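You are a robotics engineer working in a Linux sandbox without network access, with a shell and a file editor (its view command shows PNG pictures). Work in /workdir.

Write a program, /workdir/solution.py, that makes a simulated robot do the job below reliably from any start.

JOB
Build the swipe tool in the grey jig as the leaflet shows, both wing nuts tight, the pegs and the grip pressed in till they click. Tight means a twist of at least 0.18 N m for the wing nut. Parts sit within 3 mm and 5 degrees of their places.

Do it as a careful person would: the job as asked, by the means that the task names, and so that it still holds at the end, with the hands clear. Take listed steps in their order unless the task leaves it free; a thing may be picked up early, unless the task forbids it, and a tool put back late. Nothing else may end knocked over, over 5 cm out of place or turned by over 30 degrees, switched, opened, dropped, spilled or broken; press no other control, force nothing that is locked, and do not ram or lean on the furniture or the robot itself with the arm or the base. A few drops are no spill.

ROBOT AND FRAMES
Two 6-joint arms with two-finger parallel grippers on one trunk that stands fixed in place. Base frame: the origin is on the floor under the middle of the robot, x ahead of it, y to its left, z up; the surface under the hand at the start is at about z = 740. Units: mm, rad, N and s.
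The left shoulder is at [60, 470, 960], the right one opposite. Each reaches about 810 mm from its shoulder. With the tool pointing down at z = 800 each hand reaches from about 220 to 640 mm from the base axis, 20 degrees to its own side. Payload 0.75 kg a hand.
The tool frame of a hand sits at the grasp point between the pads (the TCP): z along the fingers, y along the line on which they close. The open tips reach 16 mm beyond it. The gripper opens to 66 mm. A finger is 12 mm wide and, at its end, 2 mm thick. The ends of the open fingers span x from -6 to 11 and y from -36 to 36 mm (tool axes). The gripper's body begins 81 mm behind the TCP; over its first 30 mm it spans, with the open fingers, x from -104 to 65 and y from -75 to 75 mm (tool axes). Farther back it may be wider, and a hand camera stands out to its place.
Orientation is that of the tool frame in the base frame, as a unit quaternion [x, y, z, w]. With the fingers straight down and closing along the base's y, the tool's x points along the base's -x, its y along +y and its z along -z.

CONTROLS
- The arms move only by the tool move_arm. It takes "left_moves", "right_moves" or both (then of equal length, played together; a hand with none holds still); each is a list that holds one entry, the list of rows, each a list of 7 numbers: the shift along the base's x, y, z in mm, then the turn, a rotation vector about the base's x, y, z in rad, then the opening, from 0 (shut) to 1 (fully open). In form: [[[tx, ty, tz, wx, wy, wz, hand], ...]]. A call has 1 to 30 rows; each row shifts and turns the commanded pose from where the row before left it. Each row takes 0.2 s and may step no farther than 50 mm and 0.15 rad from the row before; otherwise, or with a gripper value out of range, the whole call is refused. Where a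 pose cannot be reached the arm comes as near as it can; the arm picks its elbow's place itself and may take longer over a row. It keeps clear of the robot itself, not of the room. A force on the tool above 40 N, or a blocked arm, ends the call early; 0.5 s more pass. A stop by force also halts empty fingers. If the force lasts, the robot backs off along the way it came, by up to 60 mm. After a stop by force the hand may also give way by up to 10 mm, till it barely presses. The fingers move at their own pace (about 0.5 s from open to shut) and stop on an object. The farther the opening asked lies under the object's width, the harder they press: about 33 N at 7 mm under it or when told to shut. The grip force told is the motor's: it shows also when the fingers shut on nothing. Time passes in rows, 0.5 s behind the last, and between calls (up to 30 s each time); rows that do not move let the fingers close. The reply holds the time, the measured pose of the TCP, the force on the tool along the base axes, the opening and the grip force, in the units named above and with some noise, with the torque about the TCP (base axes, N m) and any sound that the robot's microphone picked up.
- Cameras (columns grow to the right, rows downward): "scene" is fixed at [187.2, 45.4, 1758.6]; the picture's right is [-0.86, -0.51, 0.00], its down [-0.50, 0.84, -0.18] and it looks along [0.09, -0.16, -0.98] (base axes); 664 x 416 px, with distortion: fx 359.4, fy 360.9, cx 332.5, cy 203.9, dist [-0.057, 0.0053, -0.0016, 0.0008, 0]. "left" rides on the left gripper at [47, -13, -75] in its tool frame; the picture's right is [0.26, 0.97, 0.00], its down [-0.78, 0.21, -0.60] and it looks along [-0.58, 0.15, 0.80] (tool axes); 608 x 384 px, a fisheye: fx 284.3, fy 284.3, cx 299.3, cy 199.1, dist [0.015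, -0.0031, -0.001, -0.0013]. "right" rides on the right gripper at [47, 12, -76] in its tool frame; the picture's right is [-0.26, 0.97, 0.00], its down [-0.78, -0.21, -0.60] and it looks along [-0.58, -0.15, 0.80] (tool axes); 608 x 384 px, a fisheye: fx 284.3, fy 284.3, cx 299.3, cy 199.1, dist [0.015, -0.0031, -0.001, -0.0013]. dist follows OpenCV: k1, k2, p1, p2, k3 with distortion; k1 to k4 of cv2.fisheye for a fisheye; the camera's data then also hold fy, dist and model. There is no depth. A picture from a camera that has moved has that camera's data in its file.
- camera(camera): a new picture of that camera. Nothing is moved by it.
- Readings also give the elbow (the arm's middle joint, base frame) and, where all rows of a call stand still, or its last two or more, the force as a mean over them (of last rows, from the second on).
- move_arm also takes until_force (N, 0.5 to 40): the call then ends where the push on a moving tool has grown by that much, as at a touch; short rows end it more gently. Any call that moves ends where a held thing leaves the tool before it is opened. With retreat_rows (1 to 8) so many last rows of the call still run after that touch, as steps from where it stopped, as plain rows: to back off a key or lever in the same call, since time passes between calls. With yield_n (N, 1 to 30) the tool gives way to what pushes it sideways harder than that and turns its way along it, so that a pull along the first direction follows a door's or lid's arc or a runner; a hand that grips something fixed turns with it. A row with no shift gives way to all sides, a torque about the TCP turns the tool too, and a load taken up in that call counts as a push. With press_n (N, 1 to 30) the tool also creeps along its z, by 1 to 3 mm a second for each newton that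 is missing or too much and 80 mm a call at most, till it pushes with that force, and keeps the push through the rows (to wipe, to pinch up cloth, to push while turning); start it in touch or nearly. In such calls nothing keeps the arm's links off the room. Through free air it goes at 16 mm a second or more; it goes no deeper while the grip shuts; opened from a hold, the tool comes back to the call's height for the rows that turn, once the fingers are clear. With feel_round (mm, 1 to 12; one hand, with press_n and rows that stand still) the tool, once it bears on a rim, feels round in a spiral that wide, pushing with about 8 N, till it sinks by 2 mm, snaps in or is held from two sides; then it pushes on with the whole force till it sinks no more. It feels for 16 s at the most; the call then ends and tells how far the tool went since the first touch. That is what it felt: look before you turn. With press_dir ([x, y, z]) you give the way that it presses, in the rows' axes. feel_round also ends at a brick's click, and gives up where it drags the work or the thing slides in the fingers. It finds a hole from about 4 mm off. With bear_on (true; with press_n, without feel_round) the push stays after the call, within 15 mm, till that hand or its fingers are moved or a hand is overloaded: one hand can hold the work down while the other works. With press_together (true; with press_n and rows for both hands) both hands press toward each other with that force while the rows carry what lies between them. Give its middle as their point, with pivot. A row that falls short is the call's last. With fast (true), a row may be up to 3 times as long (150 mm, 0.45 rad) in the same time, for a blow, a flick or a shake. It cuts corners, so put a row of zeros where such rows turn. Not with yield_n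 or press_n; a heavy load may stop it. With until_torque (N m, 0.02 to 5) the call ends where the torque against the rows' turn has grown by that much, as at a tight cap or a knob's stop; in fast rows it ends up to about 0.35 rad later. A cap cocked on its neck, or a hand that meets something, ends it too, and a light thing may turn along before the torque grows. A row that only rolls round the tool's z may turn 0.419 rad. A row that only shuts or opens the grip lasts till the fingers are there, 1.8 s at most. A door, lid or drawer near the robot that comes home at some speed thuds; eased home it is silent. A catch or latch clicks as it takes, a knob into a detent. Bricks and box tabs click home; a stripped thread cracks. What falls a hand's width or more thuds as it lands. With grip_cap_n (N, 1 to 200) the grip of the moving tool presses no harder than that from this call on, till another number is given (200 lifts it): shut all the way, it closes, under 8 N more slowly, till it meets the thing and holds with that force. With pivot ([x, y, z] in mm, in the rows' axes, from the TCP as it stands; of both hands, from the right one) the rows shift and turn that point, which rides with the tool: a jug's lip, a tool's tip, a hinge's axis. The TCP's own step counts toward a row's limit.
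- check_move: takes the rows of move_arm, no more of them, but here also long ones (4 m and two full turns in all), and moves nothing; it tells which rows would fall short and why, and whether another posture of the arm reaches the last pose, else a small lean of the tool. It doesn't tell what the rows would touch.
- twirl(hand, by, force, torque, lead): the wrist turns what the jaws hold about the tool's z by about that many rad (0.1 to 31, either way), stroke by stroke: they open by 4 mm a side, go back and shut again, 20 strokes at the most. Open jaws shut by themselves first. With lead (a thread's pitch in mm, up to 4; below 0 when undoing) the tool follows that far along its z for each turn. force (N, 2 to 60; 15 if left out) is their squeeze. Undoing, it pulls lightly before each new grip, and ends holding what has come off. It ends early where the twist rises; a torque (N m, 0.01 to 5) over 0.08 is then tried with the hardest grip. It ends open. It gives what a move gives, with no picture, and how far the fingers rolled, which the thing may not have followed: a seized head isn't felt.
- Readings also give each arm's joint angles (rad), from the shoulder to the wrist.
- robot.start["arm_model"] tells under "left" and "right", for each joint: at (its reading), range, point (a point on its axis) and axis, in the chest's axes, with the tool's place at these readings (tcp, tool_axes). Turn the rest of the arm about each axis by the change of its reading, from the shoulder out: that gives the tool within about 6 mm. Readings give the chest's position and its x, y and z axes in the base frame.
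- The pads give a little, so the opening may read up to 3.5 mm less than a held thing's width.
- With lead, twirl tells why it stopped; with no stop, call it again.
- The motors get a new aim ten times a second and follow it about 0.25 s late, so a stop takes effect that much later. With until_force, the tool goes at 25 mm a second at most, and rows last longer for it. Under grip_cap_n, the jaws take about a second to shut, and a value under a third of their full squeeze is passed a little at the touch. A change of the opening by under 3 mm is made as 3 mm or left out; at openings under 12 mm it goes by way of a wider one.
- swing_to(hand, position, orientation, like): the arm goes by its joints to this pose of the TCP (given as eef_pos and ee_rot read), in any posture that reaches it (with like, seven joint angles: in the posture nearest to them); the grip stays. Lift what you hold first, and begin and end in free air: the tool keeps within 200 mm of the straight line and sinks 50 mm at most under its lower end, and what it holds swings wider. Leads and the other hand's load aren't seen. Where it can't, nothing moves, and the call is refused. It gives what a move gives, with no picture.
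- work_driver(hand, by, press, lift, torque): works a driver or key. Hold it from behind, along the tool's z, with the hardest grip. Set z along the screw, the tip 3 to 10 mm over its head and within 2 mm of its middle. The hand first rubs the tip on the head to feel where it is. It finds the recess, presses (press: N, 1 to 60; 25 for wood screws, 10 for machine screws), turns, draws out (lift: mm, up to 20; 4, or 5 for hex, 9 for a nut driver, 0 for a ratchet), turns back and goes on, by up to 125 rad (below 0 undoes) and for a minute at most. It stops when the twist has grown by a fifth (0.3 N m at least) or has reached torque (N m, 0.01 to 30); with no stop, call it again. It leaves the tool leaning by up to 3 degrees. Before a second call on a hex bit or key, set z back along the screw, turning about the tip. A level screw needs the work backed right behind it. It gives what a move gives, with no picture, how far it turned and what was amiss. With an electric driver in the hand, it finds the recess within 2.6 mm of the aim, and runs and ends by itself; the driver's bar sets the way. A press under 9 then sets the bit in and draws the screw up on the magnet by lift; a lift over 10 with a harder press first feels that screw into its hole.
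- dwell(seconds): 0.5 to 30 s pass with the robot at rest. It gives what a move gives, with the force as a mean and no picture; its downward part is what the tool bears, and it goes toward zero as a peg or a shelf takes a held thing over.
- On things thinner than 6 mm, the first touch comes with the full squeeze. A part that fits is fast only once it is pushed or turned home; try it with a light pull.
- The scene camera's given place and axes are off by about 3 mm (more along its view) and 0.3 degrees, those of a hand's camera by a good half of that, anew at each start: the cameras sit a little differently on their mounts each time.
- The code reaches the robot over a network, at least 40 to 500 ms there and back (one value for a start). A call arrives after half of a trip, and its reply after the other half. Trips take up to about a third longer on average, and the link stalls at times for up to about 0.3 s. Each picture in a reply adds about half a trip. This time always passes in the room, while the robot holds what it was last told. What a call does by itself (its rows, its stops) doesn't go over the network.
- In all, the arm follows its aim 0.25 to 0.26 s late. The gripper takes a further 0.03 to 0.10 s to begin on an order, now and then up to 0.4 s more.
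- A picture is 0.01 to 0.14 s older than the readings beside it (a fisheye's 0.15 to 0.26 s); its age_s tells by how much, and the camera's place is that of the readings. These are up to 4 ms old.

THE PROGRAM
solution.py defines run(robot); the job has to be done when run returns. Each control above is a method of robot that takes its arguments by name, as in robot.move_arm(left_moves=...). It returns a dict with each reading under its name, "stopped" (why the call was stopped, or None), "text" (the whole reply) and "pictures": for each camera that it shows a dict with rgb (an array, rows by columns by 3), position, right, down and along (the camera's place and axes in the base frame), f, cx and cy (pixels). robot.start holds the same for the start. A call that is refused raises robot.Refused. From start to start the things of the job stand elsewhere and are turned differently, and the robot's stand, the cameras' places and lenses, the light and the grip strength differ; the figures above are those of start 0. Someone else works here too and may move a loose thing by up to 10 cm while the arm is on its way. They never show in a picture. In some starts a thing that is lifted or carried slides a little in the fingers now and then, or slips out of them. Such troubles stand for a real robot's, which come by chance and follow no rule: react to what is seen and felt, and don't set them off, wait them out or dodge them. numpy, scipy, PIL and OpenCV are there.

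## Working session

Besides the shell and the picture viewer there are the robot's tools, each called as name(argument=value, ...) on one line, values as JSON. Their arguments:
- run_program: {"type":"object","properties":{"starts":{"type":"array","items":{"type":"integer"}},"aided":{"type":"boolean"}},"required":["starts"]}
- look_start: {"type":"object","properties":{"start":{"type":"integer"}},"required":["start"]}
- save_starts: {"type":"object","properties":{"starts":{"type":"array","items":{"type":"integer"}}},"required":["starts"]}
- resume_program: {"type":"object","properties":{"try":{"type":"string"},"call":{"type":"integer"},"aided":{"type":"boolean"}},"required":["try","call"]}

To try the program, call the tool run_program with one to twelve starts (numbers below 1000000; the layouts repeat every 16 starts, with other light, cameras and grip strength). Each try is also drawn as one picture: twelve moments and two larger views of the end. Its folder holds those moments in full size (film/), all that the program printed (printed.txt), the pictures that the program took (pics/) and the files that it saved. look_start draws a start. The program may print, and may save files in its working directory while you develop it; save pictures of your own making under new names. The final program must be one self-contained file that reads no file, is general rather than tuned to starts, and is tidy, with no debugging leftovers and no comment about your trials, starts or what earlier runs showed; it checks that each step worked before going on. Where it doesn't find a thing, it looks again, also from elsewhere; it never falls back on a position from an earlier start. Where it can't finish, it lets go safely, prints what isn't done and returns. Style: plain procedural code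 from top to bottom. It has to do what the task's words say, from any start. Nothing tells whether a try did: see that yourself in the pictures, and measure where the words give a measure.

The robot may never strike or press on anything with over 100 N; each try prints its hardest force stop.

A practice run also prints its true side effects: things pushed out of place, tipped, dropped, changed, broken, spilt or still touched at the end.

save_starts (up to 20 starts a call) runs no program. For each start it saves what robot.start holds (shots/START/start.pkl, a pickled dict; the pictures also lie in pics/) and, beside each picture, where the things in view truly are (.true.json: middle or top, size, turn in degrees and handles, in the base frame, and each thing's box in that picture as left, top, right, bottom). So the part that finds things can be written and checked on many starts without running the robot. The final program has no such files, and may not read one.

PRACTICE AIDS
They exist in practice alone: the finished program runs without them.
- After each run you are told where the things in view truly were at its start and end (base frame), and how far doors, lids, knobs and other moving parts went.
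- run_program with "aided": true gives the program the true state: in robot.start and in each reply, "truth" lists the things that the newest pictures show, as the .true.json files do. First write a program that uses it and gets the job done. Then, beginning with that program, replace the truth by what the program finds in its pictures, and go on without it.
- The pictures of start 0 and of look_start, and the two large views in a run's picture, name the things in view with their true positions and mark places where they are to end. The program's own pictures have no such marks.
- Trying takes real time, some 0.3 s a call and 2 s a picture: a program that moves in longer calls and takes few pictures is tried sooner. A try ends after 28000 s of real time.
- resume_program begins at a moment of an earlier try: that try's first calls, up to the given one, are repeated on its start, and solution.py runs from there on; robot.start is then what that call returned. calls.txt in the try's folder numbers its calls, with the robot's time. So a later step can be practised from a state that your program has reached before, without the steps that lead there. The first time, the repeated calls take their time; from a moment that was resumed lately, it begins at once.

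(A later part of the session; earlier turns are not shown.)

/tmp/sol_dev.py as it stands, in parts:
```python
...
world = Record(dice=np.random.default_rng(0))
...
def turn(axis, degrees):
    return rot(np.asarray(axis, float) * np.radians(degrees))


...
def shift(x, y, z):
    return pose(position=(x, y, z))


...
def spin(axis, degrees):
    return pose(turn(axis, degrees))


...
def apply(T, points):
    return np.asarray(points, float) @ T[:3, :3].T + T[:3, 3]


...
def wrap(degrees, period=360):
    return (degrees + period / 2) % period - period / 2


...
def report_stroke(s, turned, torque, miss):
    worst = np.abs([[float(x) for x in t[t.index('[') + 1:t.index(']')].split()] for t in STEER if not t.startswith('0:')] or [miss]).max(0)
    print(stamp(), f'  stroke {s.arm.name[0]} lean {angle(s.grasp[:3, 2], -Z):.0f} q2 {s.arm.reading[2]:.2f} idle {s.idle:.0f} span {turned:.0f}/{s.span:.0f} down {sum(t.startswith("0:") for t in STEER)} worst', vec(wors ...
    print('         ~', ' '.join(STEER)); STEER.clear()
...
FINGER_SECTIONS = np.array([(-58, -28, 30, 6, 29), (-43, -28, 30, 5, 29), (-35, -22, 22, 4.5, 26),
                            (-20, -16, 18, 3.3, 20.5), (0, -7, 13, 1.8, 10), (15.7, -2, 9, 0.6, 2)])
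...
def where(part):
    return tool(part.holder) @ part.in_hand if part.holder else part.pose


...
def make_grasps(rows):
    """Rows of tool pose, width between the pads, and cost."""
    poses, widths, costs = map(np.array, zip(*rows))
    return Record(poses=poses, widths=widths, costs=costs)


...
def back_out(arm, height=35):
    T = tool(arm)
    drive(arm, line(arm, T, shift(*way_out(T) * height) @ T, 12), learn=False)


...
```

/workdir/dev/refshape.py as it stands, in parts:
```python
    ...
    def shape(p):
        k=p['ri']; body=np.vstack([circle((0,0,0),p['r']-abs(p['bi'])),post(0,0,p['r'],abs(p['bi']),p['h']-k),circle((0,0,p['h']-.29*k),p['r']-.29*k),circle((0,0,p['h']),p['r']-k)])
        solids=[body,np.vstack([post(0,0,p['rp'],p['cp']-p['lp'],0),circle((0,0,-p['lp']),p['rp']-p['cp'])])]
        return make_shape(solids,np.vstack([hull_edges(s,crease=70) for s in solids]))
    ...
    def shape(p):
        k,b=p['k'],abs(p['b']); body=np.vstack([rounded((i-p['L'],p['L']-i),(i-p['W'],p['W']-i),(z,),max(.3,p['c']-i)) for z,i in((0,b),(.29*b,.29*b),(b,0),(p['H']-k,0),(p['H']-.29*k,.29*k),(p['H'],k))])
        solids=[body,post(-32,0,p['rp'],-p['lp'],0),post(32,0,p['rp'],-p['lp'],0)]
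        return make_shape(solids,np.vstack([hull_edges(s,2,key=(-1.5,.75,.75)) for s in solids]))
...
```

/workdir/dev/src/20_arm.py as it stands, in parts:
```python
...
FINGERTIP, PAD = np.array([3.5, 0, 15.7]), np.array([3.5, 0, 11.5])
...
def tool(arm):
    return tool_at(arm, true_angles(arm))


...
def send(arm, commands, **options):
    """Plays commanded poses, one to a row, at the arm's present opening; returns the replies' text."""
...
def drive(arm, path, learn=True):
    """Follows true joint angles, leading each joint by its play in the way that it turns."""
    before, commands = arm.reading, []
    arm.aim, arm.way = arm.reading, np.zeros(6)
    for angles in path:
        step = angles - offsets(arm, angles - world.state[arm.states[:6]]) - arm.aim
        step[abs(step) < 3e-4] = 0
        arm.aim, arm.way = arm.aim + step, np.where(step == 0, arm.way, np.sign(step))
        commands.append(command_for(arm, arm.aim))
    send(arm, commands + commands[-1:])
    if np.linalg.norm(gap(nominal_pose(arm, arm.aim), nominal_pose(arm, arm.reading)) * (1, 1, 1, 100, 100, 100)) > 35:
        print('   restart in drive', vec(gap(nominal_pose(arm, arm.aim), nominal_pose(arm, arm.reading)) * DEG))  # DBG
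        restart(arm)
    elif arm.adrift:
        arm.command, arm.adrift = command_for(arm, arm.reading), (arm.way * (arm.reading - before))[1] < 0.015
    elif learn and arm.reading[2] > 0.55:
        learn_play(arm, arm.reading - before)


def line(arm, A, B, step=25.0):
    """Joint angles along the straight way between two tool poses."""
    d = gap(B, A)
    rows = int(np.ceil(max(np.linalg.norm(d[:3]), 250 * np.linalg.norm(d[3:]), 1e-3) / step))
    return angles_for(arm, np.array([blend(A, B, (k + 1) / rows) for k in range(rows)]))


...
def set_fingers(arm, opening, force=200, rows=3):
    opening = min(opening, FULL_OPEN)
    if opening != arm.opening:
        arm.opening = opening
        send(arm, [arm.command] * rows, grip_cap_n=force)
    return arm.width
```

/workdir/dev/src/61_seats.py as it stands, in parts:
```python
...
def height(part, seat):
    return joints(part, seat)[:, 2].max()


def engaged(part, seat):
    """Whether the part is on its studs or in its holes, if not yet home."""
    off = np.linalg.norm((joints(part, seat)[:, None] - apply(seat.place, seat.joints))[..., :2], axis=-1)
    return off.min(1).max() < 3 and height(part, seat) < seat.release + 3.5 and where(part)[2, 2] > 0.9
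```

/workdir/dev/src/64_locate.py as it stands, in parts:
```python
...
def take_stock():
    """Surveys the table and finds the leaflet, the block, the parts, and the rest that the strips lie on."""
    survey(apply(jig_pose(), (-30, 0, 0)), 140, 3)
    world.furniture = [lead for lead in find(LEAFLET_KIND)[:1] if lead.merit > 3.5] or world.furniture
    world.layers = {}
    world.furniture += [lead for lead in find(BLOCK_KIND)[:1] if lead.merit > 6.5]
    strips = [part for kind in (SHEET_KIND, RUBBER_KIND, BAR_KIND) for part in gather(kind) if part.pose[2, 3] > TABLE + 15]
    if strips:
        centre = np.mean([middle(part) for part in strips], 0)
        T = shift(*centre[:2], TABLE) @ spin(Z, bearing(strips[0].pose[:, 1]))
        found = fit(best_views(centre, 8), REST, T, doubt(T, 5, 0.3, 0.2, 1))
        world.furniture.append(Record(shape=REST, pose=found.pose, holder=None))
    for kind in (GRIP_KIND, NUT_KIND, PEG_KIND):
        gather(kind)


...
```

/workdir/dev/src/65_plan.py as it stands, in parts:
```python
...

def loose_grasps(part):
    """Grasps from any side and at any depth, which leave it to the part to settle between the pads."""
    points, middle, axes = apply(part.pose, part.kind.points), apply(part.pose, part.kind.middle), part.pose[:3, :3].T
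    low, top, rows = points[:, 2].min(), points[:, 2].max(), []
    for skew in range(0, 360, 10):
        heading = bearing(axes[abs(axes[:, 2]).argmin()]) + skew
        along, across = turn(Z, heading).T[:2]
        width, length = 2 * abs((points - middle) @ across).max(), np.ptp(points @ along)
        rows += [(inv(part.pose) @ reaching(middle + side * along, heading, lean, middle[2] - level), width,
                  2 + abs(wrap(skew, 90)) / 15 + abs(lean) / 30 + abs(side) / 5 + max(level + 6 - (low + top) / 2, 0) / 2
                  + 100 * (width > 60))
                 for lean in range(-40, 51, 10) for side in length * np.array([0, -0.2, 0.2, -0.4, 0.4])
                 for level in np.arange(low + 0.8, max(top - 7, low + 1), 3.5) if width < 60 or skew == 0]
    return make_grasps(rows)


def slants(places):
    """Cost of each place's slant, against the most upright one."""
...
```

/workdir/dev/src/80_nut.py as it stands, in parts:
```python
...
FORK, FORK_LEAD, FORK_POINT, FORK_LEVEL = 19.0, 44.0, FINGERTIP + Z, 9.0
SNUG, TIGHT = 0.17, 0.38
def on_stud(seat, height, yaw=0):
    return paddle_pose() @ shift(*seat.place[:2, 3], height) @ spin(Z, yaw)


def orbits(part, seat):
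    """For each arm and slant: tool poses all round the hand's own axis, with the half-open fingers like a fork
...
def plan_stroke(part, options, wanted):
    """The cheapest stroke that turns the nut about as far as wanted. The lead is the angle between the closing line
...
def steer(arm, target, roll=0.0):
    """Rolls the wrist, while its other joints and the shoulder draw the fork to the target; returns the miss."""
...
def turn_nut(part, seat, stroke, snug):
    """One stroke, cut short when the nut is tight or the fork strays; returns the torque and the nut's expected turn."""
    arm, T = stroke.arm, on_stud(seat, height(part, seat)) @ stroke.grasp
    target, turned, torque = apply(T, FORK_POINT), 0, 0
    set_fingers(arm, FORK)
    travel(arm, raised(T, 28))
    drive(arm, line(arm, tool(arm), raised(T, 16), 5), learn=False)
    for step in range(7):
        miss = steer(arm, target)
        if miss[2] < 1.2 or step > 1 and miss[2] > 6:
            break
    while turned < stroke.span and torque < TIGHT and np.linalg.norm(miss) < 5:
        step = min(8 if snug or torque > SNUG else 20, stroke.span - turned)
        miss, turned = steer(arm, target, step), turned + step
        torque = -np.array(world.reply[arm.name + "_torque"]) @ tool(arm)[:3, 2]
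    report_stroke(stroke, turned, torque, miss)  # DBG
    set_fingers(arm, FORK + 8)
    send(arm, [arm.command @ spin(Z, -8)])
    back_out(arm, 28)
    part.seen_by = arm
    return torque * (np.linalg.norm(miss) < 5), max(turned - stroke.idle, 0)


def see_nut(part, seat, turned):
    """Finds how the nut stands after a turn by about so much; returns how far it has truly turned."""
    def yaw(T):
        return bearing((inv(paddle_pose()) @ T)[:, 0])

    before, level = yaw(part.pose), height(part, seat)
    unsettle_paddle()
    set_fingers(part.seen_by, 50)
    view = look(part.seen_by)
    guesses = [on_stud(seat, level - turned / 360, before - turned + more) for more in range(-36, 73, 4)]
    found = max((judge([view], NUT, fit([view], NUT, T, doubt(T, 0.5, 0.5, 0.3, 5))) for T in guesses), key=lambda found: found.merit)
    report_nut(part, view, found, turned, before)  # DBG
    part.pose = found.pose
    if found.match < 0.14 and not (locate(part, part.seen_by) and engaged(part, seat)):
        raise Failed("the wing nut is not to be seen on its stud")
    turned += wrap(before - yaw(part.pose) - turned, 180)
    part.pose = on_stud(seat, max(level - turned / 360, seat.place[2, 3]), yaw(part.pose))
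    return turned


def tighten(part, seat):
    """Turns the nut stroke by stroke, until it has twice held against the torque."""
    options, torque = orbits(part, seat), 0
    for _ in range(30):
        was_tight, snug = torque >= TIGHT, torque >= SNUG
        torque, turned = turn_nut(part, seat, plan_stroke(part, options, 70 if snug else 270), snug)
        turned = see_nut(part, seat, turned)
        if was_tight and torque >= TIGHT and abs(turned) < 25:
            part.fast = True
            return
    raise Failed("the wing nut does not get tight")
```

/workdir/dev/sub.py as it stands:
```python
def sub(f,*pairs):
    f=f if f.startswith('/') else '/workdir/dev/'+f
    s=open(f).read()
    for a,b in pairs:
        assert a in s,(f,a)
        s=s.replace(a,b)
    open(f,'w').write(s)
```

View /tmp/m.png

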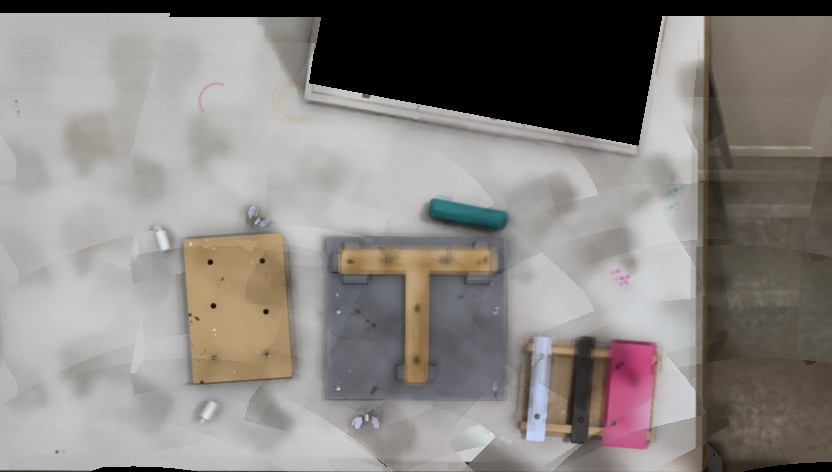

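```bash
cd /workdir/runs; grep -v '^         ~\|checkpoint\|push \|  hand .* cal\|over release' 035_start66/debug.txt | cut -c1-140 | awk '/== first wing nut/{exit} /== sheet/{f=1} f' | grep -v 'locate\|hover\|at grasp\|width'; echo; grep -v '^         ~\|checkpoint\|push \|  hand .* cal\|over release' 035_start72/debug.txt | cut -c1-140 | awk '/== clamp bar/{exit} /plan/{f=1} f' | grep -v 'locate\|hover\|at grasp\|width'; grep -A2 'stroke.* [3-9][0-9]$' 035_start64/debug.txt 035_start72/debug.txt | grep 'nut match' | cut -c20-
```

```text
#139 v65 == sheet [-117 280 -0] loose  
#139 v65 plan l cost 13.3  lean 40>40 at [16 27 2] stage [-90 -0 1]
#148 v67   hand 0.89 0.28 3.8  [-0.5 0.4 -0.4 0.1 -0.3 -0.4]  true[0 1 -1] tilt 0
     felt [0.8 1.7 0.4 0.0 0.0]
   put [ 0.2  -0.59  0.3  -0.36 -0.03  0.03]
#169 v70 == sheet [-90 -1 1] loose  
#169 v70 plan r cost 5.1  lean 40>40 at [16 -39 2] final
#184 v74   over (0, 0) err 0.2 [0.1 -0.0 27.6] tilt 0.1 yaw -0.2 F [-8 -3 4] true[-1 0 1] tilt 1
#193 v75   over down err 0.0 [0.2 -0.6 19.6] tilt 1.6 yaw -0.2 F [-14 -6 5] true[-1 1 0] tilt 1
#203 v78 == sheet [15 -4 1] loose  
#203 v78 plan r cost 24.8 loose lean 40>45 at [11 -35 12] stage [-90 -0 1]
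     felt [1.9 0.5 0.1 1.1 1.9 0.4 1.3 0.1 -0.1 1.8 0.1 0.9 0.1 0.0]
   put [ 0.02  2.45 -8.6   0.35  0.04  0.17]
#264 v94 == sheet [17 1 1] engaged h 3.9 
#271 v97 == rubber strip [-120 221 1] loose  
#271 v97 plan l cost 8.2  lean 30>30 at [0 -26 2] stage [-90 0 1]
     felt [0.1 0.1 0.1 -0.0]
   put [-0.25 -1.72  0.68 -0.25 -0.   -0.58]
#298 v102 == rubber strip [-90 -1 1] loose  
#298 v102 plan r cost 3.0  lean 35>35 at [0 26 2] final
#322 v106   over (0, 0) err 0.4 [-0.1 -0.2 25.3] tilt 0.0 yaw 0.0 F [-7 -3 3] true[-0 0 -1] tilt 1
#331 v107   over down err 0.0 [0.4 -0.3 19.8] tilt 0.3 yaw -0.4 F [-2 -1 4] true[-1 -0 -1] tilt 1
#342 v110 == rubber strip [0 -0 4] engaged h 2.7 
#350 v113 == clamp bar [-124 168 2] loose  
#350 v113 plan l cost 10.1  lean 50>50 at [0 -1 2] stage [-90 0 3]
     felt [0.1 0.0 -0.0 -0.2]
   put [ 2.22 -4.66  6.37 -0.51 -1.02 -0.49]
#381 v118 == clamp bar [-88 -4 3] loose  
#381 v118 plan r cost 5.9  lean 40>40 at [0 -3 7] final
#403 v122   over (0, 0) err 0.3 [0.1 0.1 25.9] tilt 0.2 yaw -0.1 F [-7 -4 3] true[-1 -0 1] tilt 1
     felt [2.0 0.2 0.2 0.1]
#408 v123   over down err 0.0 [-0.0 -0.3 22.8] tilt 0.4 yaw 0.0 F [-5 -3 4] true[-1 0 1] tilt 1
#418 v125   over (0, 0) err 0.4 [-0.3 -0.2 26.5] tilt 0.1 yaw 0.1 F [-7 -3 3] true[-0 -1 0] tilt 0
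#428 v126   over down err 0.0 [-0.5 -1.3 18.6] tilt 1.1 yaw -0.0 F [-6 -3 3] true[-1 1 1] tilt 0
#439 v129 == clamp bar [0 -1 8] engaged h 4.9 

#141 v66 plan l cost 4.3  lean 25>25 at [16 -0 1] stage [-90 -0 1]
#150 v68   hand 0.75 0.32 3.9  [-0.1 0.3 -0.1 0.0 -0.1 -0.1]  true[-0 -1 -0] tilt 0
     felt [0.3 0.1 -0.0 -0.0]
   put [-0.1  -2.14  2.5  -0.39 -0.57 -0.32]
#170 v71 == sheet [-90 -2 1] loose  
#170 v71 plan r cost 1.0  lean 15>15 at [16 0 1] final
#187 v75   over (0, 0) err 0.2 [0.0 -0.1 27.6] tilt 0.1 yaw 0.2 F [4 3 4] true[-1 0 -1] tilt 1
     felt [3.0 0.3 0.3 0.2]
#192 v76   over down err 0.0 [-0.8 -1.3 23.7] tilt 0.3 yaw 0.0 F [-2 -2 6] true[-1 0 0] tilt 1
#213 v78   over (0, 0) err 0.5 [0.5 0.2 26.9] tilt 0.2 yaw 0.1 F [-2 -2 4] true[-1 -0 0] tilt 1
#222 v79   over down err 0.0 [0.9 0.1 19.1] tilt 0.4 yaw 0.0 F [0 -1 3] true[-0 0 -0] tilt 1
#231 v82 == sheet [16 0 1] engaged h 4.9 
#238 v85 == rubber strip [-159 207 1] loose  
#238 v85 plan l cost 2.8  lean 45>45 at [0 -13 2] final
#248 v87   hand 0.75 0.30 3.4  [-0.3 0.1 -0.0 -0.2 -0.2 0.1]  true[-0 0 -0] tilt 0
#255 v89   over (0, 0) err 0.4 [-0.2 0.1 26.1] tilt 0.1 yaw -0.4 F [-16 15 4] true[-1 0 -1] tilt 1
     felt [0.7 -0.1 0.2 -0.0]
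#260 v90   over down err 0.0 [2.3 -0.5 25.5] tilt 0.4 yaw 0.1 F [-7 6 4] true[-0 -0 -0] tilt 1
#278 v92   over (0, 0) err 0.3 [0.0 -0.3 26.9] tilt 0.1 yaw -0.1 F [-14 12 5] true[-1 -0 1] tilt 4
     felt [-0.0 0.1 1.0 0.1 0.0 0.1]
#285 v93   over down err 0.0 [0.8 -0.9 26.6] tilt 3.3 yaw -0.1 F [-13 12 7] true[-0 -0 -0] tilt 4
#296 v95   over (0.9, 0) err 0.3 [-0.0 -0.7 26.8] tilt 0.2 yaw 0.1 F [-9 7 4] true[-1 -0 -0] tilt 3
     felt [0.3 0.4 -0.5 0.8]
#301 v96   over down err 0.0 [1.3 -1.6 25.1] tilt 0.8 yaw 0.3 F [-9 7 5] true[-1 1 -1] tilt 1
#309 v98   over (-0.9, 0) err 0.4 [-0.1 0.8 25.8] tilt 0.1 yaw -0.2 F [-17 15 5] true[-0 0 -0] tilt 1
     felt [0.1 2.1 0.0 0.1 0.1]
#315 v99   over down err 0.0 [0.9 0.2 23.5] tilt 0.3 yaw -0.0 F [-13 12 6] true[-0 -0 -1] tilt 1
#336 v101   over (0, 0.8) err 0.6 [0.3 -0.6 28.6] tilt 0.2 yaw -0.1 F [-12 11 4] true[-1 -1 1] tilt 9
     felt [-0.0 0.1 0.4 0.1]
#341 v102   over down err 0.0 [1.1 -1.7 28.8] tilt 8.8 yaw -0.6 F [-7 7 6] true[-0 0 1] tilt 9
Trying again: the rubber strip sits badly in the fingers.
     felt [1.6 -0.1 1.8 -0.1 0.8 -0.0]
   put [-0.06  0.77 -3.54 -0.12  0.11  0.02]
#366 v105 == rubber strip [-90 1 1] loose  
#366 v105 plan r cost 2.1  lean 5>5 at [-0 -26 0] final
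#389 v109   over (0, 0) err 0.4 [-0.2 0.3 26.4] tilt 0.0 yaw 0.1 F [1 -1 4] true[0 -0 1] tilt 1
#397 v110   over down err 0.0 [-0.7 -0.5 18.5] tilt 0.7 yaw 0.3 F [-1 -0 3] true[-0 -0 1] tilt 1
#407 v113 == rubber strip [0 -0 4] engaged h 2.9 
xt-      nut match 0.24 z 10.7 turned 181-8 cal true[-0 0 0] tilt 0
xt-      nut match 0.25 z 10.7 turned 23-8 cal true[-0 0 0] tilt 0
xt-      nut match 0.19 z 10.4 turned 176-8 cal true[0 1 1] tilt 0
xt-      nut match 0.22 z 10.7 turned 13-7 cal true[-0 0 0] tilt 0
xt-      nut match 0.23 z 10.9 turned 182-9 cal true[-1 -0 0] tilt 0
xt-      nut match 0.26 z 10.7 turned 24-12 cal true[-0 -0 0] tilt 0
xt-      nut match 0.19 z 10.6 turned 36-11 cal true[-1 0 0] tilt 0
xt-      nut match 0.23 z 10.8 turned 25-16 cal true[-1 0 0] tilt 0
```

```bash
cd /workdir/dev; cat > /tmp/e.py <<'E'
from sub import sub
sub('src/64_locate.py',("lead.merit > 6.5]","lead.merit > 4]"))
sub('src/20_arm.py',("* (1, 1, 1, 100, 100, 100)) > 35:","* (1, 1, 1, 900, 900, 900)) > 35:"))
sub('src/61_seats.py',("off.min(1).max() < 3 and","off.min(1).max() < 6 and"))
sub('src/65_plan.py',
('''def loose_grasps(part):
''','''def purchase(part, grasps):
    """For each grasp, how far the widest of what lies between the fingers is well within the pads' outline (0 to 1)."""
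    points = np.float32(part.shape.edges[::1 + len(part.shape.edges) // 400, :3])
    x, y, z = np.moveaxis((points - np.float32(grasps[:, None, :3, 3])) @ np.float32(grasps[:, :3, :3]), -1, 0)
    x0, x1 = [np.interp(z, FINGER_SECTIONS[:, 0], FINGER_SECTIONS[:, k]) for k in (1, 2)]
    inside = np.minimum(FINGERTIP[2] - z, np.minimum(x - x0, x1 - x))
    spans = np.array([np.where(inside > margin, y, -99).max(1) - np.where(inside > margin, y, 99).min(1)
                      for margin in (-3, 0, 1.5, 3)]).clip(0)
    return spans[1:].mean(0) / (spans[0] + 1e-6)


def loose_grasps(part):
'''),
('''                  2 + abs(wrap(skew, 90)) / 15 + abs(lean) / 30 + abs(side) / 5 + max(level + 6 - (low + top) / 2, 0) / 2
                  + 100 * (width > 60))
''','''                  1.5 + abs(wrap(skew, 90)) / 25 + abs(lean) / 30 + abs(side) / 8 + (level - low) / 5 + 100 * (width > 60))
'''),
('''    return make_grasps(rows)


def slants''','''    grasps = make_grasps(rows)
    grasps.costs += 15 * (1 - purchase(part, grasps.poses))
    return grasps


def slants'''))
sub('src/80_nut.py',
('''    """One stroke, cut short when the nut is tight or the fork strays; returns the torque and the nut's expected turn."""
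    arm, T = stroke.arm, on_stud(seat, height(part, seat)) @ stroke.grasp
    target, turned, torque = apply(T, FORK_POINT), 0, 0
''','''    """One stroke, cut short when the nut is tight or the fork strays or slips; returns the highest torque and the
    nut's expected turn."""
    arm, T = stroke.arm, on_stud(seat, height(part, seat)) @ stroke.grasp
    target, turned, torque, peak = apply(T, FORK_POINT), 0, 0, 0
'''),
('''    while turned < stroke.span and torque < TIGHT and np.linalg.norm(miss) < 5:
        step = min(8 if snug or torque > SNUG else 20, stroke.span - turned)
        miss, turned = steer(arm, target, step), turned + step
        torque = -np.array(world.reply[arm.name + "_torque"]) @ tool(arm)[:3, 2]
    report_stroke(stroke, turned, torque, miss)  # DBG
    set_fingers(arm, FORK + 8)
    send(arm, [arm.command @ spin(Z, -8)])
    back_out(arm, 28)
    part.seen_by = arm
    return torque * (np.linalg.norm(miss) < 5), max(turned - stroke.idle, 0)
''','''    while turned < stroke.span and torque < TIGHT and np.linalg.norm(miss) < 5.5 and (peak < 0.22 or torque > peak - 0.13):
        step = min(12 if snug or peak > SNUG else 20, stroke.span - turned)
        miss, turned = steer(arm, target, step), turned + step
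        torque = -np.array(world.reply[arm.name + "_torque"]) @ tool(arm)[:3, 2]
        peak = max(peak, torque)
    report_stroke(stroke, turned, torque, miss)  # DBG
    set_fingers(arm, FORK + 8)
    send(arm, [arm.command @ spin(Z, -15)])
    drive(arm, line(arm, tool(arm), tool(arm) @ shift(0, 0, -30), 10), learn=False)
    part.seen_by = arm
    return peak, max(turned - stroke.idle, 0)
'''),
('''    """Finds how the nut stands after a turn by about so much; returns how far it has truly turned."""''',
'''    """Finds how the nut stands after a turn by about so much; returns its true turn and its height as seen."""'''),
('''    turned += wrap(before - yaw(part.pose) - turned, 180)
    part.pose = on_stud(seat, max(level - turned / 360, seat.place[2, 3]), yaw(part.pose))
    return turned
''','''    turned, seen = turned + wrap(before - yaw(part.pose) - turned, 180), height(part, seat)
    part.pose = on_stud(seat, max(0.7 * (level - turned / 360) + 0.3 * seen, seat.place[2, 3]), yaw(part.pose))
    return turned
'''),
('''    """Turns the nut stroke by stroke, until it has twice held against the torque."""
    options, torque = orbits(part, seat), 0
    for _ in range(30):
        was_tight, snug = torque >= TIGHT, torque >= SNUG
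        torque, turned = turn_nut(part, seat, plan_stroke(part, options, 70 if snug else 270), snug)
        turned = see_nut(part, seat, turned)
        if was_tight and torque >= TIGHT and abs(turned) < 25:
            part.fast = True
            return
''','''    """Turns the nut stroke by stroke, until it is down on the bar and has stood the torque, or again and again nearly so."""
    options, best, stalls = orbits(part, seat), 0, 0
    for _ in range(40):
        torque, turned = turn_nut(part, seat, plan_stroke(part, options, 70 if best > SNUG else 270), best > SNUG)
        stalls = stalls + 1 if abs(see_nut(part, seat, turned)) < 15 else 0
        best = max(torque, best * (stalls > 0)) * (height(part, seat) < seat.place[2, 3] + 0.8)
        if best >= TIGHT - 0.04 * min(stalls, 2):
            part.fast = True
            return
'''),
("returns its true turn and its height as seen.","returns how far it has truly turned."))
E
PYTHONPATH=. python3 /tmp/e.py; cat simplan.py | head -50
```

```text
exec(open('/workdir/dev/lib.py').read())
exec(open('/workdir/dev/exp/common.py').read())
KINDS={'swipe sheet': SHEET_KIND, 'rubber strip': RUBBER_KIND, 'clamp bar': BAR_KIND, 'wing nut': NUT_KIND, 'guide peg': PEG_KIND, 'teal grip': GRIP_KIND}
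def setup(n):
    s=pickle.load(open(f'/workdir/shots/{n}/start.pkl','rb')); start_calibration()
    world.arms=[make_arm(a,i,s) for i,a in enumerate(('left','right'))]; world.jig_found=True; world.parts=[]; world.furniture=[]
    seen={}
    for c in ('scene','left','right'):
        for t in json.load(open(f'/workdir/shots/{n}/pics/000_{c}.true.json'))['things']: seen[(t['name'],tuple(t['centre']))]=t
    things=list(seen.values()); c=[t for t in things if t['name']=='swipe paddle'][0]['centre']
    world.state[JIG_STATES]=c[0]+67.5,c[1],760,0
    if not any(t['name']=='leaflet' for t in things): things.append(dict(name='leaflet',centre=[c[0]+310,c[1]+80,873],yaw=-90))
    for t in things:
        flat=pose(turn(Z,t.get('yaw',0)+90),(*t['centre'][:2],740))
        if t['name'] in KINDS:
            T=truth_pose(t,np.eye(4))
            if t['name']=='teal grip' and t['tilt']: T=T@shift(0,0,4)@spin(X,t['tilt'])@shift(0,0,-4)
            world.parts.append(Record(name=t['name'],kind=KINDS[t['name']],shape=SHAPES()[t['name']],pose=plain(KINDS[t['name']],T),holder=None,seat=None))
        if t['name']=='leaflet': world.furniture.append(Record(shape=LEAFLET,pose=flat@shift(-96,0,0)@spin(Y,36)))
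        if t['name']=='strip rest': world.furniture.append(Record(shape=REST,pose=flat))
        if t['name']=='parts block': world.furniture.append(Record(shape=BLOCK,pose=flat))

def route(part,seat):
    out=[]; p0=apply(part.pose,part.kind.middle)[:2].round().astype(int); t0=time.time()
    for k in range(4):
        try: m=plan(part,paddle_pose()@seat.goals)
        except Failed as e: out.append('FAIL'); break
        lean=lambda T: round(angle((T@m.grasp)[:3,2],-Z))
        out.append(f"{m.arm.name[0]}{'~' if m.loose else ''} c{m.cost:.1f} {lean(part.pose)}>{lean(m.place)}"+('' if m.final else f" @{vec(apply(inv(jig_pose())@m.place,part.kind.middle)[:2],0)}t{angle(m.place[:3,2],Z):.0f}"))
        part.pose=plain(part.kind,m.place)
        if m.final: break
        if part.kind is NUT_KIND and m.place[2,2]>.8: part.pose=shift(*m.place[:2,3],apply(m.place,part.kind.points)[:,2].min())@spin(Z,bearing(m.place[:,1])-90)
    part.pose=paddle_pose()@seat.place; part.seat=seat
    return bool(len(out)>1 or 'FAIL' in out or m.cost>4)*f"  {part.kind.name[:6]} {p0} {' | '.join(out)} ({time.time()-t0:.0f}s)\n"
if __name__=='__main__':
  for n in eval(sys.argv[1]):
    setup(n); text=''
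    for seat in SEATS:
        loose=[p for p in world.parts if p.kind is seat.kind and not p.seat]
        if loose: text+=route(min(loose,key=lambda p:np.linalg.norm(middle(p)-apply(paddle_pose(),seat.place[:3,3]))),seat)
    print(f'L{n}',text,end='' if text else '\n',flush=True)
```

```bash
cd /workdir/dev; wc -l src/*.py; cat src/00_head.py src/10_math.py src/20_arm.py
```

```text
   28 src/00_head.py
   79 src/10_math.py
  244 src/20_arm.py
  172 src/30_cam.py
   29 src/35_shapes.py
   58 src/36_parts.py
   29 src/37_hand.py
  114 src/40_calib.py
   83 src/42_search.py
   69 src/45_find.py
  103 src/50_move.py
   68 src/55_survey.py
  100 src/60_grasp.py
   32 src/61_seats.py
  123 src/62_stock.py
   80 src/64_locate.py
  118 src/65_plan.py
  123 src/70_carry.py
   57 src/75_insert.py
  112 src/80_nut.py
   81 src/90_main.py
 1902 total
"""Builds the swipe tool in its jig: sheet, rubber strip, clamp bar, wing nuts, pegs, grip.

The jig serves as a calibration target: every hand-camera picture of it refines the arms' joint
offsets, so that all poses here are true poses in the base frame (mm, rad). Parts are located by
fitting their edges to the pictures.
"""
from functools import lru_cache

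import cv2
import numpy as np
from scipy.spatial import ConvexHull
from scipy.spatial.transform import Rotation

X, Y, Z = np.eye(3)
DOWN = np.diag([-1.0, 1.0, -1.0])
TABLE = 740.0


class Record:
    def __init__(self, **fields):
        vars(self).update(fields)


class Failed(Exception):
    """A step did not work."""


world = Record(dice=np.random.default_rng(0))
# ---------------------------------------------------------------- poses

def rot(vector):
    return cv2.Rodrigues(np.asarray(vector, float))[0]


def turn(axis, degrees):
    return rot(np.asarray(axis, float) * np.radians(degrees))


def pose(rotation=np.eye(3), position=(0, 0, 0)):
    T = np.eye(4)
    T[:3, :3], T[:3, 3] = rotation, position
    return T


def shift(x, y, z):
    return pose(position=(x, y, z))


def raised(T, height):
    return shift(0, 0, height) @ T


def spin(axis, degrees):
    return pose(turn(axis, degrees))


def inv(T):
    return pose(T[:3, :3].T, -T[:3, :3].T @ T[:3, 3])


def apply(T, points):
    return np.asarray(points, float) @ T[:3, :3].T + T[:3, 3]


def unit(v):
    return v / (np.sqrt(np.einsum("...i,...i", v, v))[..., None] + 1e-12)


def gap(A, B):
    """Shift and rotation vector that lead from pose B to pose A."""
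    return np.r_[A[:3, 3] - B[:3, 3], Rotation.from_matrix(A[:3, :3] @ B[:3, :3].T).as_rotvec()]


def small(twist):
    """Pose of a shift and rotation vector, or a stack of such."""
    T = np.zeros(twist.shape[:-1] + (4, 4))
    T[..., :3, :3] = Rotation.from_rotvec(twist[..., 3:].reshape(-1, 3)).as_matrix().reshape(T[..., :3, :3].shape)
    T[..., :3, 3], T[..., 3, 3] = twist[..., :3], 1
    return T


def blend(A, B, share):
    d = gap(B, A) * share
    return pose(rot(d[3:]) @ A[:3, :3], A[:3, 3] + d[:3])


def adjoint(T):
    """Carries a twist from the frame T to the frame that T is given in."""
    R = T[:3, :3]
    return np.block([[R, np.cross(T[:3, 3], R.T).T], [np.zeros((3, 3)), R]])


def facing(heading, lean=0.0, roll=0.0):
    """Tool pointing down, its tip leaning towards the heading (camera side low), all in degrees."""
    return turn(Z, heading) @ turn(Y, -lean) @ turn(X, roll) @ DOWN


def bearing(v):
    return np.degrees(np.arctan2(v[1], v[0]))


def angle(a, b):
    return np.degrees(np.arccos(np.clip(unit(a) @ unit(b), -1, 1)))


def wrap(degrees, period=360):
    return (degrees + period / 2) % period - period / 2
# ---------------------------------------------------------------- arms

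JOINT_AXES = (2, 1, 1, 2, 1, 2)
JOINT_LOW = np.array([-2.8, -1.3, 0.34, -2.85, 0.22, -2.9])
JOINT_HIGH = np.array([2.8, 1.4, 2.6, 2.85, 2.1, 2.9])
JOINT_NOISE = np.array([1.8, 1.8, 3, 6, 4, 7]) * 1e-3
BACK_OFF = np.array([8, 26, 20, 22, 18, 22]) * 1e-3
BIAS_LIMIT = np.array([8, 8, 10, 0.04, 0.04, 0.04])
JOINT_STIFFNESS = np.array([200, 280, 260, 90, 90, 10]) * 1e3
FULL_OPEN = 66.0
FINGERTIP, PAD = np.array([3.5, 0, 15.7]), np.array([3.5, 0, 11.5])


def chain(arm, angles):
    """Nominal tool pose, and the twist of each joint, for the given joint angles."""
    R, point, twists = np.eye(3), arm.shoulder, np.zeros((6, 6))
    for i, length in enumerate((0, arm.upper, arm.fore, 0, 0, arm.hand)):
        a = R[:, JOINT_AXES[i]]
        twists[:, i] = (point[1] * a[2] - point[2] * a[1], point[2] * a[0] - point[0] * a[2],
                        point[0] * a[1] - point[1] * a[0], *a)
        R = rot(a * angles[i]) @ R
        point = point + length * R[:, 2]
    return pose(R, point), twists


def nominal_pose(arm, angles):
    return chain(arm, angles)[0]


def nominal_angles(arm, T):
    """Elbow-up joint angles for one nominal tool pose or a stack of them."""
    d = T[..., :3, 3] - arm.hand * T[..., :3, 2] - arm.shoulder
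    a0, out = np.arctan2(d[..., 1], d[..., 0]), np.hypot(d[..., 0], d[..., 1])
    cosine = (out ** 2 + d[..., 2] ** 2 - arm.upper ** 2 - arm.fore ** 2) / (2 * arm.upper * arm.fore)
    a2 = np.arccos(np.clip(cosine, -1, 1))
    a1 = np.arctan2(out, d[..., 2]) - np.arctan2(arm.fore * np.sin(a2), arm.upper + arm.fore * np.cos(a2))
    c0, s0, c, s = np.cos(a0), np.sin(a0), np.cos(a1 + a2), np.sin(a1 + a2)
    back = np.stack([c0 * c, s0 * c, -s, -s0, c0, 0 * c, c0 * s, s0 * s, c], -1)
    M = back.reshape(a0.shape + (3, 3)) @ T[..., :3, :3]
    return np.stack([a0, a1, a2, np.arctan2(M[..., 1, 2], M[..., 0, 2]),
                     np.arccos(np.clip(M[..., 2, 2], -1, 1)), np.arctan2(M[..., 2, 1], -M[..., 2, 0])], -1)


def footing(arm):
    """How the whole arm truly stands, against its nominal place."""
    return shift(*arm.shoulder) @ small(world.state[arm.states[18:]]) @ shift(*-arm.shoulder)


def tool_at(arm, angles):
    return footing(arm) @ nominal_pose(arm, angles)


def angles_for(arm, T):
    return nominal_angles(arm, inv(footing(arm)) @ T)


def slack(arm, angles):
    """Distance of true joint angles from the nearest limit; negative where a pose is out of reach."""
    angles = angles - world.state[arm.states[:6]]
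    return np.minimum((angles - JOINT_LOW) * (1, 2, 0.45, 1, 1, 1), (JOINT_HIGH - angles) * (1, 2, 1, 1, 1, 1)).min(-1)


def reach(arm, tools):
    return slack(arm, angles_for(arm, tools))


def read_pose(name, reply):
    return pose(Rotation.from_quat(reply[name + "_ee_rot"]).as_matrix(), reply[name + "_eef_pos"])


def make_arm(name, index, start):
    model = start["arm_model"][name]
    chest = pose(np.array(start["chest axes"]).T, start["chest position"])
    shoulder, elbow, wrist, tcp = apply(chest, model["point"] + [model["tcp"]])[[1, 3, 5, 7]]
    arm = Record(name=name, shoulder=shoulder, upper=np.linalg.norm(elbow - shoulder),
                 fore=np.linalg.norm(wrist - elbow), hand=np.linalg.norm(tcp - wrist),
                 side=np.sign(shoulder[1]), states=24 * index + np.arange(24), held=None, parked=False,
                 oriented=False)
    reading = pose(Rotation.from_matrix(chest[:3, :3] @ np.transpose(model["tool_axes"])).as_matrix(), tcp)
    arm.mount = inv(reading) @ camera_pose(start["pictures"][name])
    arm.reading = arm.aim = arm.last_look = nominal_angles(arm, reading)
    arm.width = arm.opening = FULL_OPEN
    arm.way, arm.bias, arm.landings = np.zeros(6), np.zeros(6), 0
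    arm.droop = np.zeros(6)
    arm.play = np.array([2.7, 11, 8.3, 2.5, 4.5, 2]) * 1e-3
    arm.doubt = np.tile(np.diag([0.005, 0.0012]) ** 2, (6, 1, 1))
    arm.command, arm.adrift = command_for(arm, arm.reading), False
    return arm


def trailing(arm, angles):
    """How far each joint trails its command: by the arm's weight, and by friction in the way that it turns."""
    upper, fore = np.sin(angles[1]), np.sin(angles[1] + angles[2])
    return arm.droop - (0, 0.023 * upper + 0.003 * fore, 0.009 * fore, 0, 0, 0) + arm.way * arm.play


def command_for(arm, angles):
    return nominal_pose(arm, angles + trailing(arm, angles))


def offsets(arm, reading):
    """True minus read joint angles; the local part fades away from where it was last seen."""
    state = world.state[arm.states]
    return state[:6] + state[12:18] * np.exp(-np.linalg.norm(reading - arm.last_look) / LOCAL_RANGE)


def true_angles(arm):
    return arm.reading + offsets(arm, arm.reading)


def tool(arm):
    return tool_at(arm, true_angles(arm))


def note(reply):
    for arm in world.arms:
        arm.reading = nominal_angles(arm, read_pose(arm.name, reply))
        arm.width = reply[arm.name + "_width"]
    world.reply = reply


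def restart(arm):
    """The robot has given up its commanded pose; the next free move will show where that now is."""
    arm.aim, arm.way = arm.reading, np.zeros(6)
    arm.command, arm.adrift = command_for(arm, arm.reading), True


def send(arm, commands, **options):
    """Plays commanded poses, one to a row, at the arm's present opening; returns the replies' text."""
    rows = []
    for T in commands:
        step = gap(T, arm.command)
        parts = int(np.ceil(max(np.linalg.norm(step[:3]) / 48, np.linalg.norm(step[3:]) / 0.14, 1)))
        step = np.r_[(step[:3] / parts).round(1), (step[3:] / parts).round(4)]
        rows += [[*map(float, step), float(np.clip(arm.opening / FULL_OPEN, 0, 1))]] * parts
        arm.command = pose(rot(parts * step[3:]) @ arm.command[:3, :3], arm.command[:3, 3] + parts * step[:3])
    heard = ""
    for first in range(0, len(rows), 30):
        reply = world.robot.move_arm(**{arm.name + "_moves": [rows[first:first + 30]]}, **options)
        note(reply)
        heard += reply["text"]
        trace(arm, rows[first:first + 30], reply)  # DBG
        if reply["stopped"]:
            restart(arm)
            raise Failed(reply["stopped"].split(";")[0])
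    return heard


def learn_play(arm, travel):
    """Tracks each joint's droop and play from how far it has stopped short."""
    arm.doubt += np.linalg.norm(travel) * np.diag([0.002, 0.0003]) ** 2
    for j in np.flatnonzero((travel * arm.way > 0.015) & (abs(arm.aim - arm.reading) < 0.04)):
        h, miss = np.array([1, arm.way[j]]), arm.aim[j] - arm.reading[j]
        gain = arm.doubt[j] @ h / (h @ arm.doubt[j] @ h + JOINT_NOISE[j] ** 2)
        arm.droop[j] += gain[0] * miss
        arm.play[j] = np.clip(arm.play[j] + gain[1] * miss, 0.001, 0.03)
        arm.doubt[j] -= np.outer(gain, h @ arm.doubt[j])


def drive(arm, path, learn=True):
    """Follows true joint angles, leading each joint by its play in the way that it turns."""
    before, commands = arm.reading, []
    arm.aim, arm.way = arm.reading, np.zeros(6)
    for angles in path:
        step = angles - offsets(arm, angles - world.state[arm.states[:6]]) - arm.aim
        step[abs(step) < 3e-4] = 0
        arm.aim, arm.way = arm.aim + step, np.where(step == 0, arm.way, np.sign(step))
        commands.append(command_for(arm, arm.aim))
    send(arm, commands + commands[-1:])
    if np.linalg.norm(gap(nominal_pose(arm, arm.aim), nominal_pose(arm, arm.reading)) * (1, 1, 1, 900, 900, 900)) > 35:
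        print('   restart in drive', vec(gap(nominal_pose(arm, arm.aim), nominal_pose(arm, arm.reading)) * DEG))  # DBG
        restart(arm)
    elif arm.adrift:
        arm.command, arm.adrift = command_for(arm, arm.reading), (arm.way * (arm.reading - before))[1] < 0.015
    elif learn and arm.reading[2] > 0.55:
        learn_play(arm, arm.reading - before)


def line(arm, A, B, step=25.0):
    """Joint angles along the straight way between two tool poses."""
    d = gap(B, A)
    rows = int(np.ceil(max(np.linalg.norm(d[:3]), 250 * np.linalg.norm(d[3:]), 1e-3) / step))
    return angles_for(arm, np.array([blend(A, B, (k + 1) / rows) for k in range(rows)]))


def sweep(a, b):
    """Joint angles along the straight way between two postures."""
    rows = int(np.ceil(max((abs(b - a) * [600, 600, 500, 250, 300, 250]).max(), 1) / 28))
    return a + np.outer(np.arange(1, rows + 1) / rows, b - a)


def jacobian(arm, point):
    """Shift of a point and turn of the tool per joint angle."""
    twists = adjoint(footing(arm)) @ chain(arm, true_angles(arm))[1]
    return np.vstack([twists[:3] + np.cross(twists[3:].T, point).T, twists[3:]])


def aimed_off(arm, T, point=PAD):
    """Joint angles to ask for, so that the tool's point gets to where it is at T."""
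    return angles_for(arm, pose(rot(arm.bias[3:]) @ T[:3, :3], apply(T, point) + arm.bias[:3]) @ shift(*-point))


def land(arm, T, point=PAD, tolerance=0.5, tries=8):
    """Comes down to T along one short way, so that the joints' play repeats and can be aimed off."""
    back = angles_for(arm, raised(T, 14)) - angles_for(arm, T)
    back = np.where(back < 0, -1, 1) * np.maximum(abs(back), BACK_OFF)
    for attempt in range(tries):
        drive(arm, aimed_off(arm, T, point) + np.outer((1, 1, 0.58, 0.32, 0.16, 0.06, 0), back), learn=False)
        miss = gap(T @ shift(*point), tool(arm) @ shift(*point))
        arm.bias = np.clip(arm.bias + miss / (1.15 + 0.55 * min(arm.landings, 5)), -BIAS_LIMIT, BIAS_LIMIT)
        arm.landings += 1
        error = np.linalg.norm(miss * (1, 1, 0.2, 15, 15, 25))
        if error < tolerance * (1 + 0.06 * attempt):
            break
    if np.linalg.norm(miss[:3]) > 10:
        restart(arm)
        raise Failed(f"the {arm.name} arm falls short")
    return error


def sink(arm, depth, step=6.0, up=Z):
    """Lowers the command straight down from a landing."""
    rows = int(abs(depth) / step) + 1
    send(arm, [shift(*-up * depth * min(k / rows, 1)) @ arm.command for k in range(1, rows + 2)])


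def feel_down(arm, depth):
    """Sinks by millimetres, so far or until something bears the tool; tells whether the way was free."""
    levels = [apply(tool(arm), PAD)[2]]
    while levels[0] - levels[-1] < depth:
        sink(arm, 1)
        levels.append(apply(tool(arm), PAD)[2])
        if len(levels) > 4 and levels[-4] - levels[-1] < 1:
            print('     felt', vec(-np.diff(levels)))  # DBG
            return False
    return True


def set_fingers(arm, opening, force=200, rows=3):
    opening = min(opening, FULL_OPEN)
    if opening != arm.opening:
        arm.opening = opening
        send(arm, [arm.command] * rows, grip_cap_n=force)
    return arm.width
```

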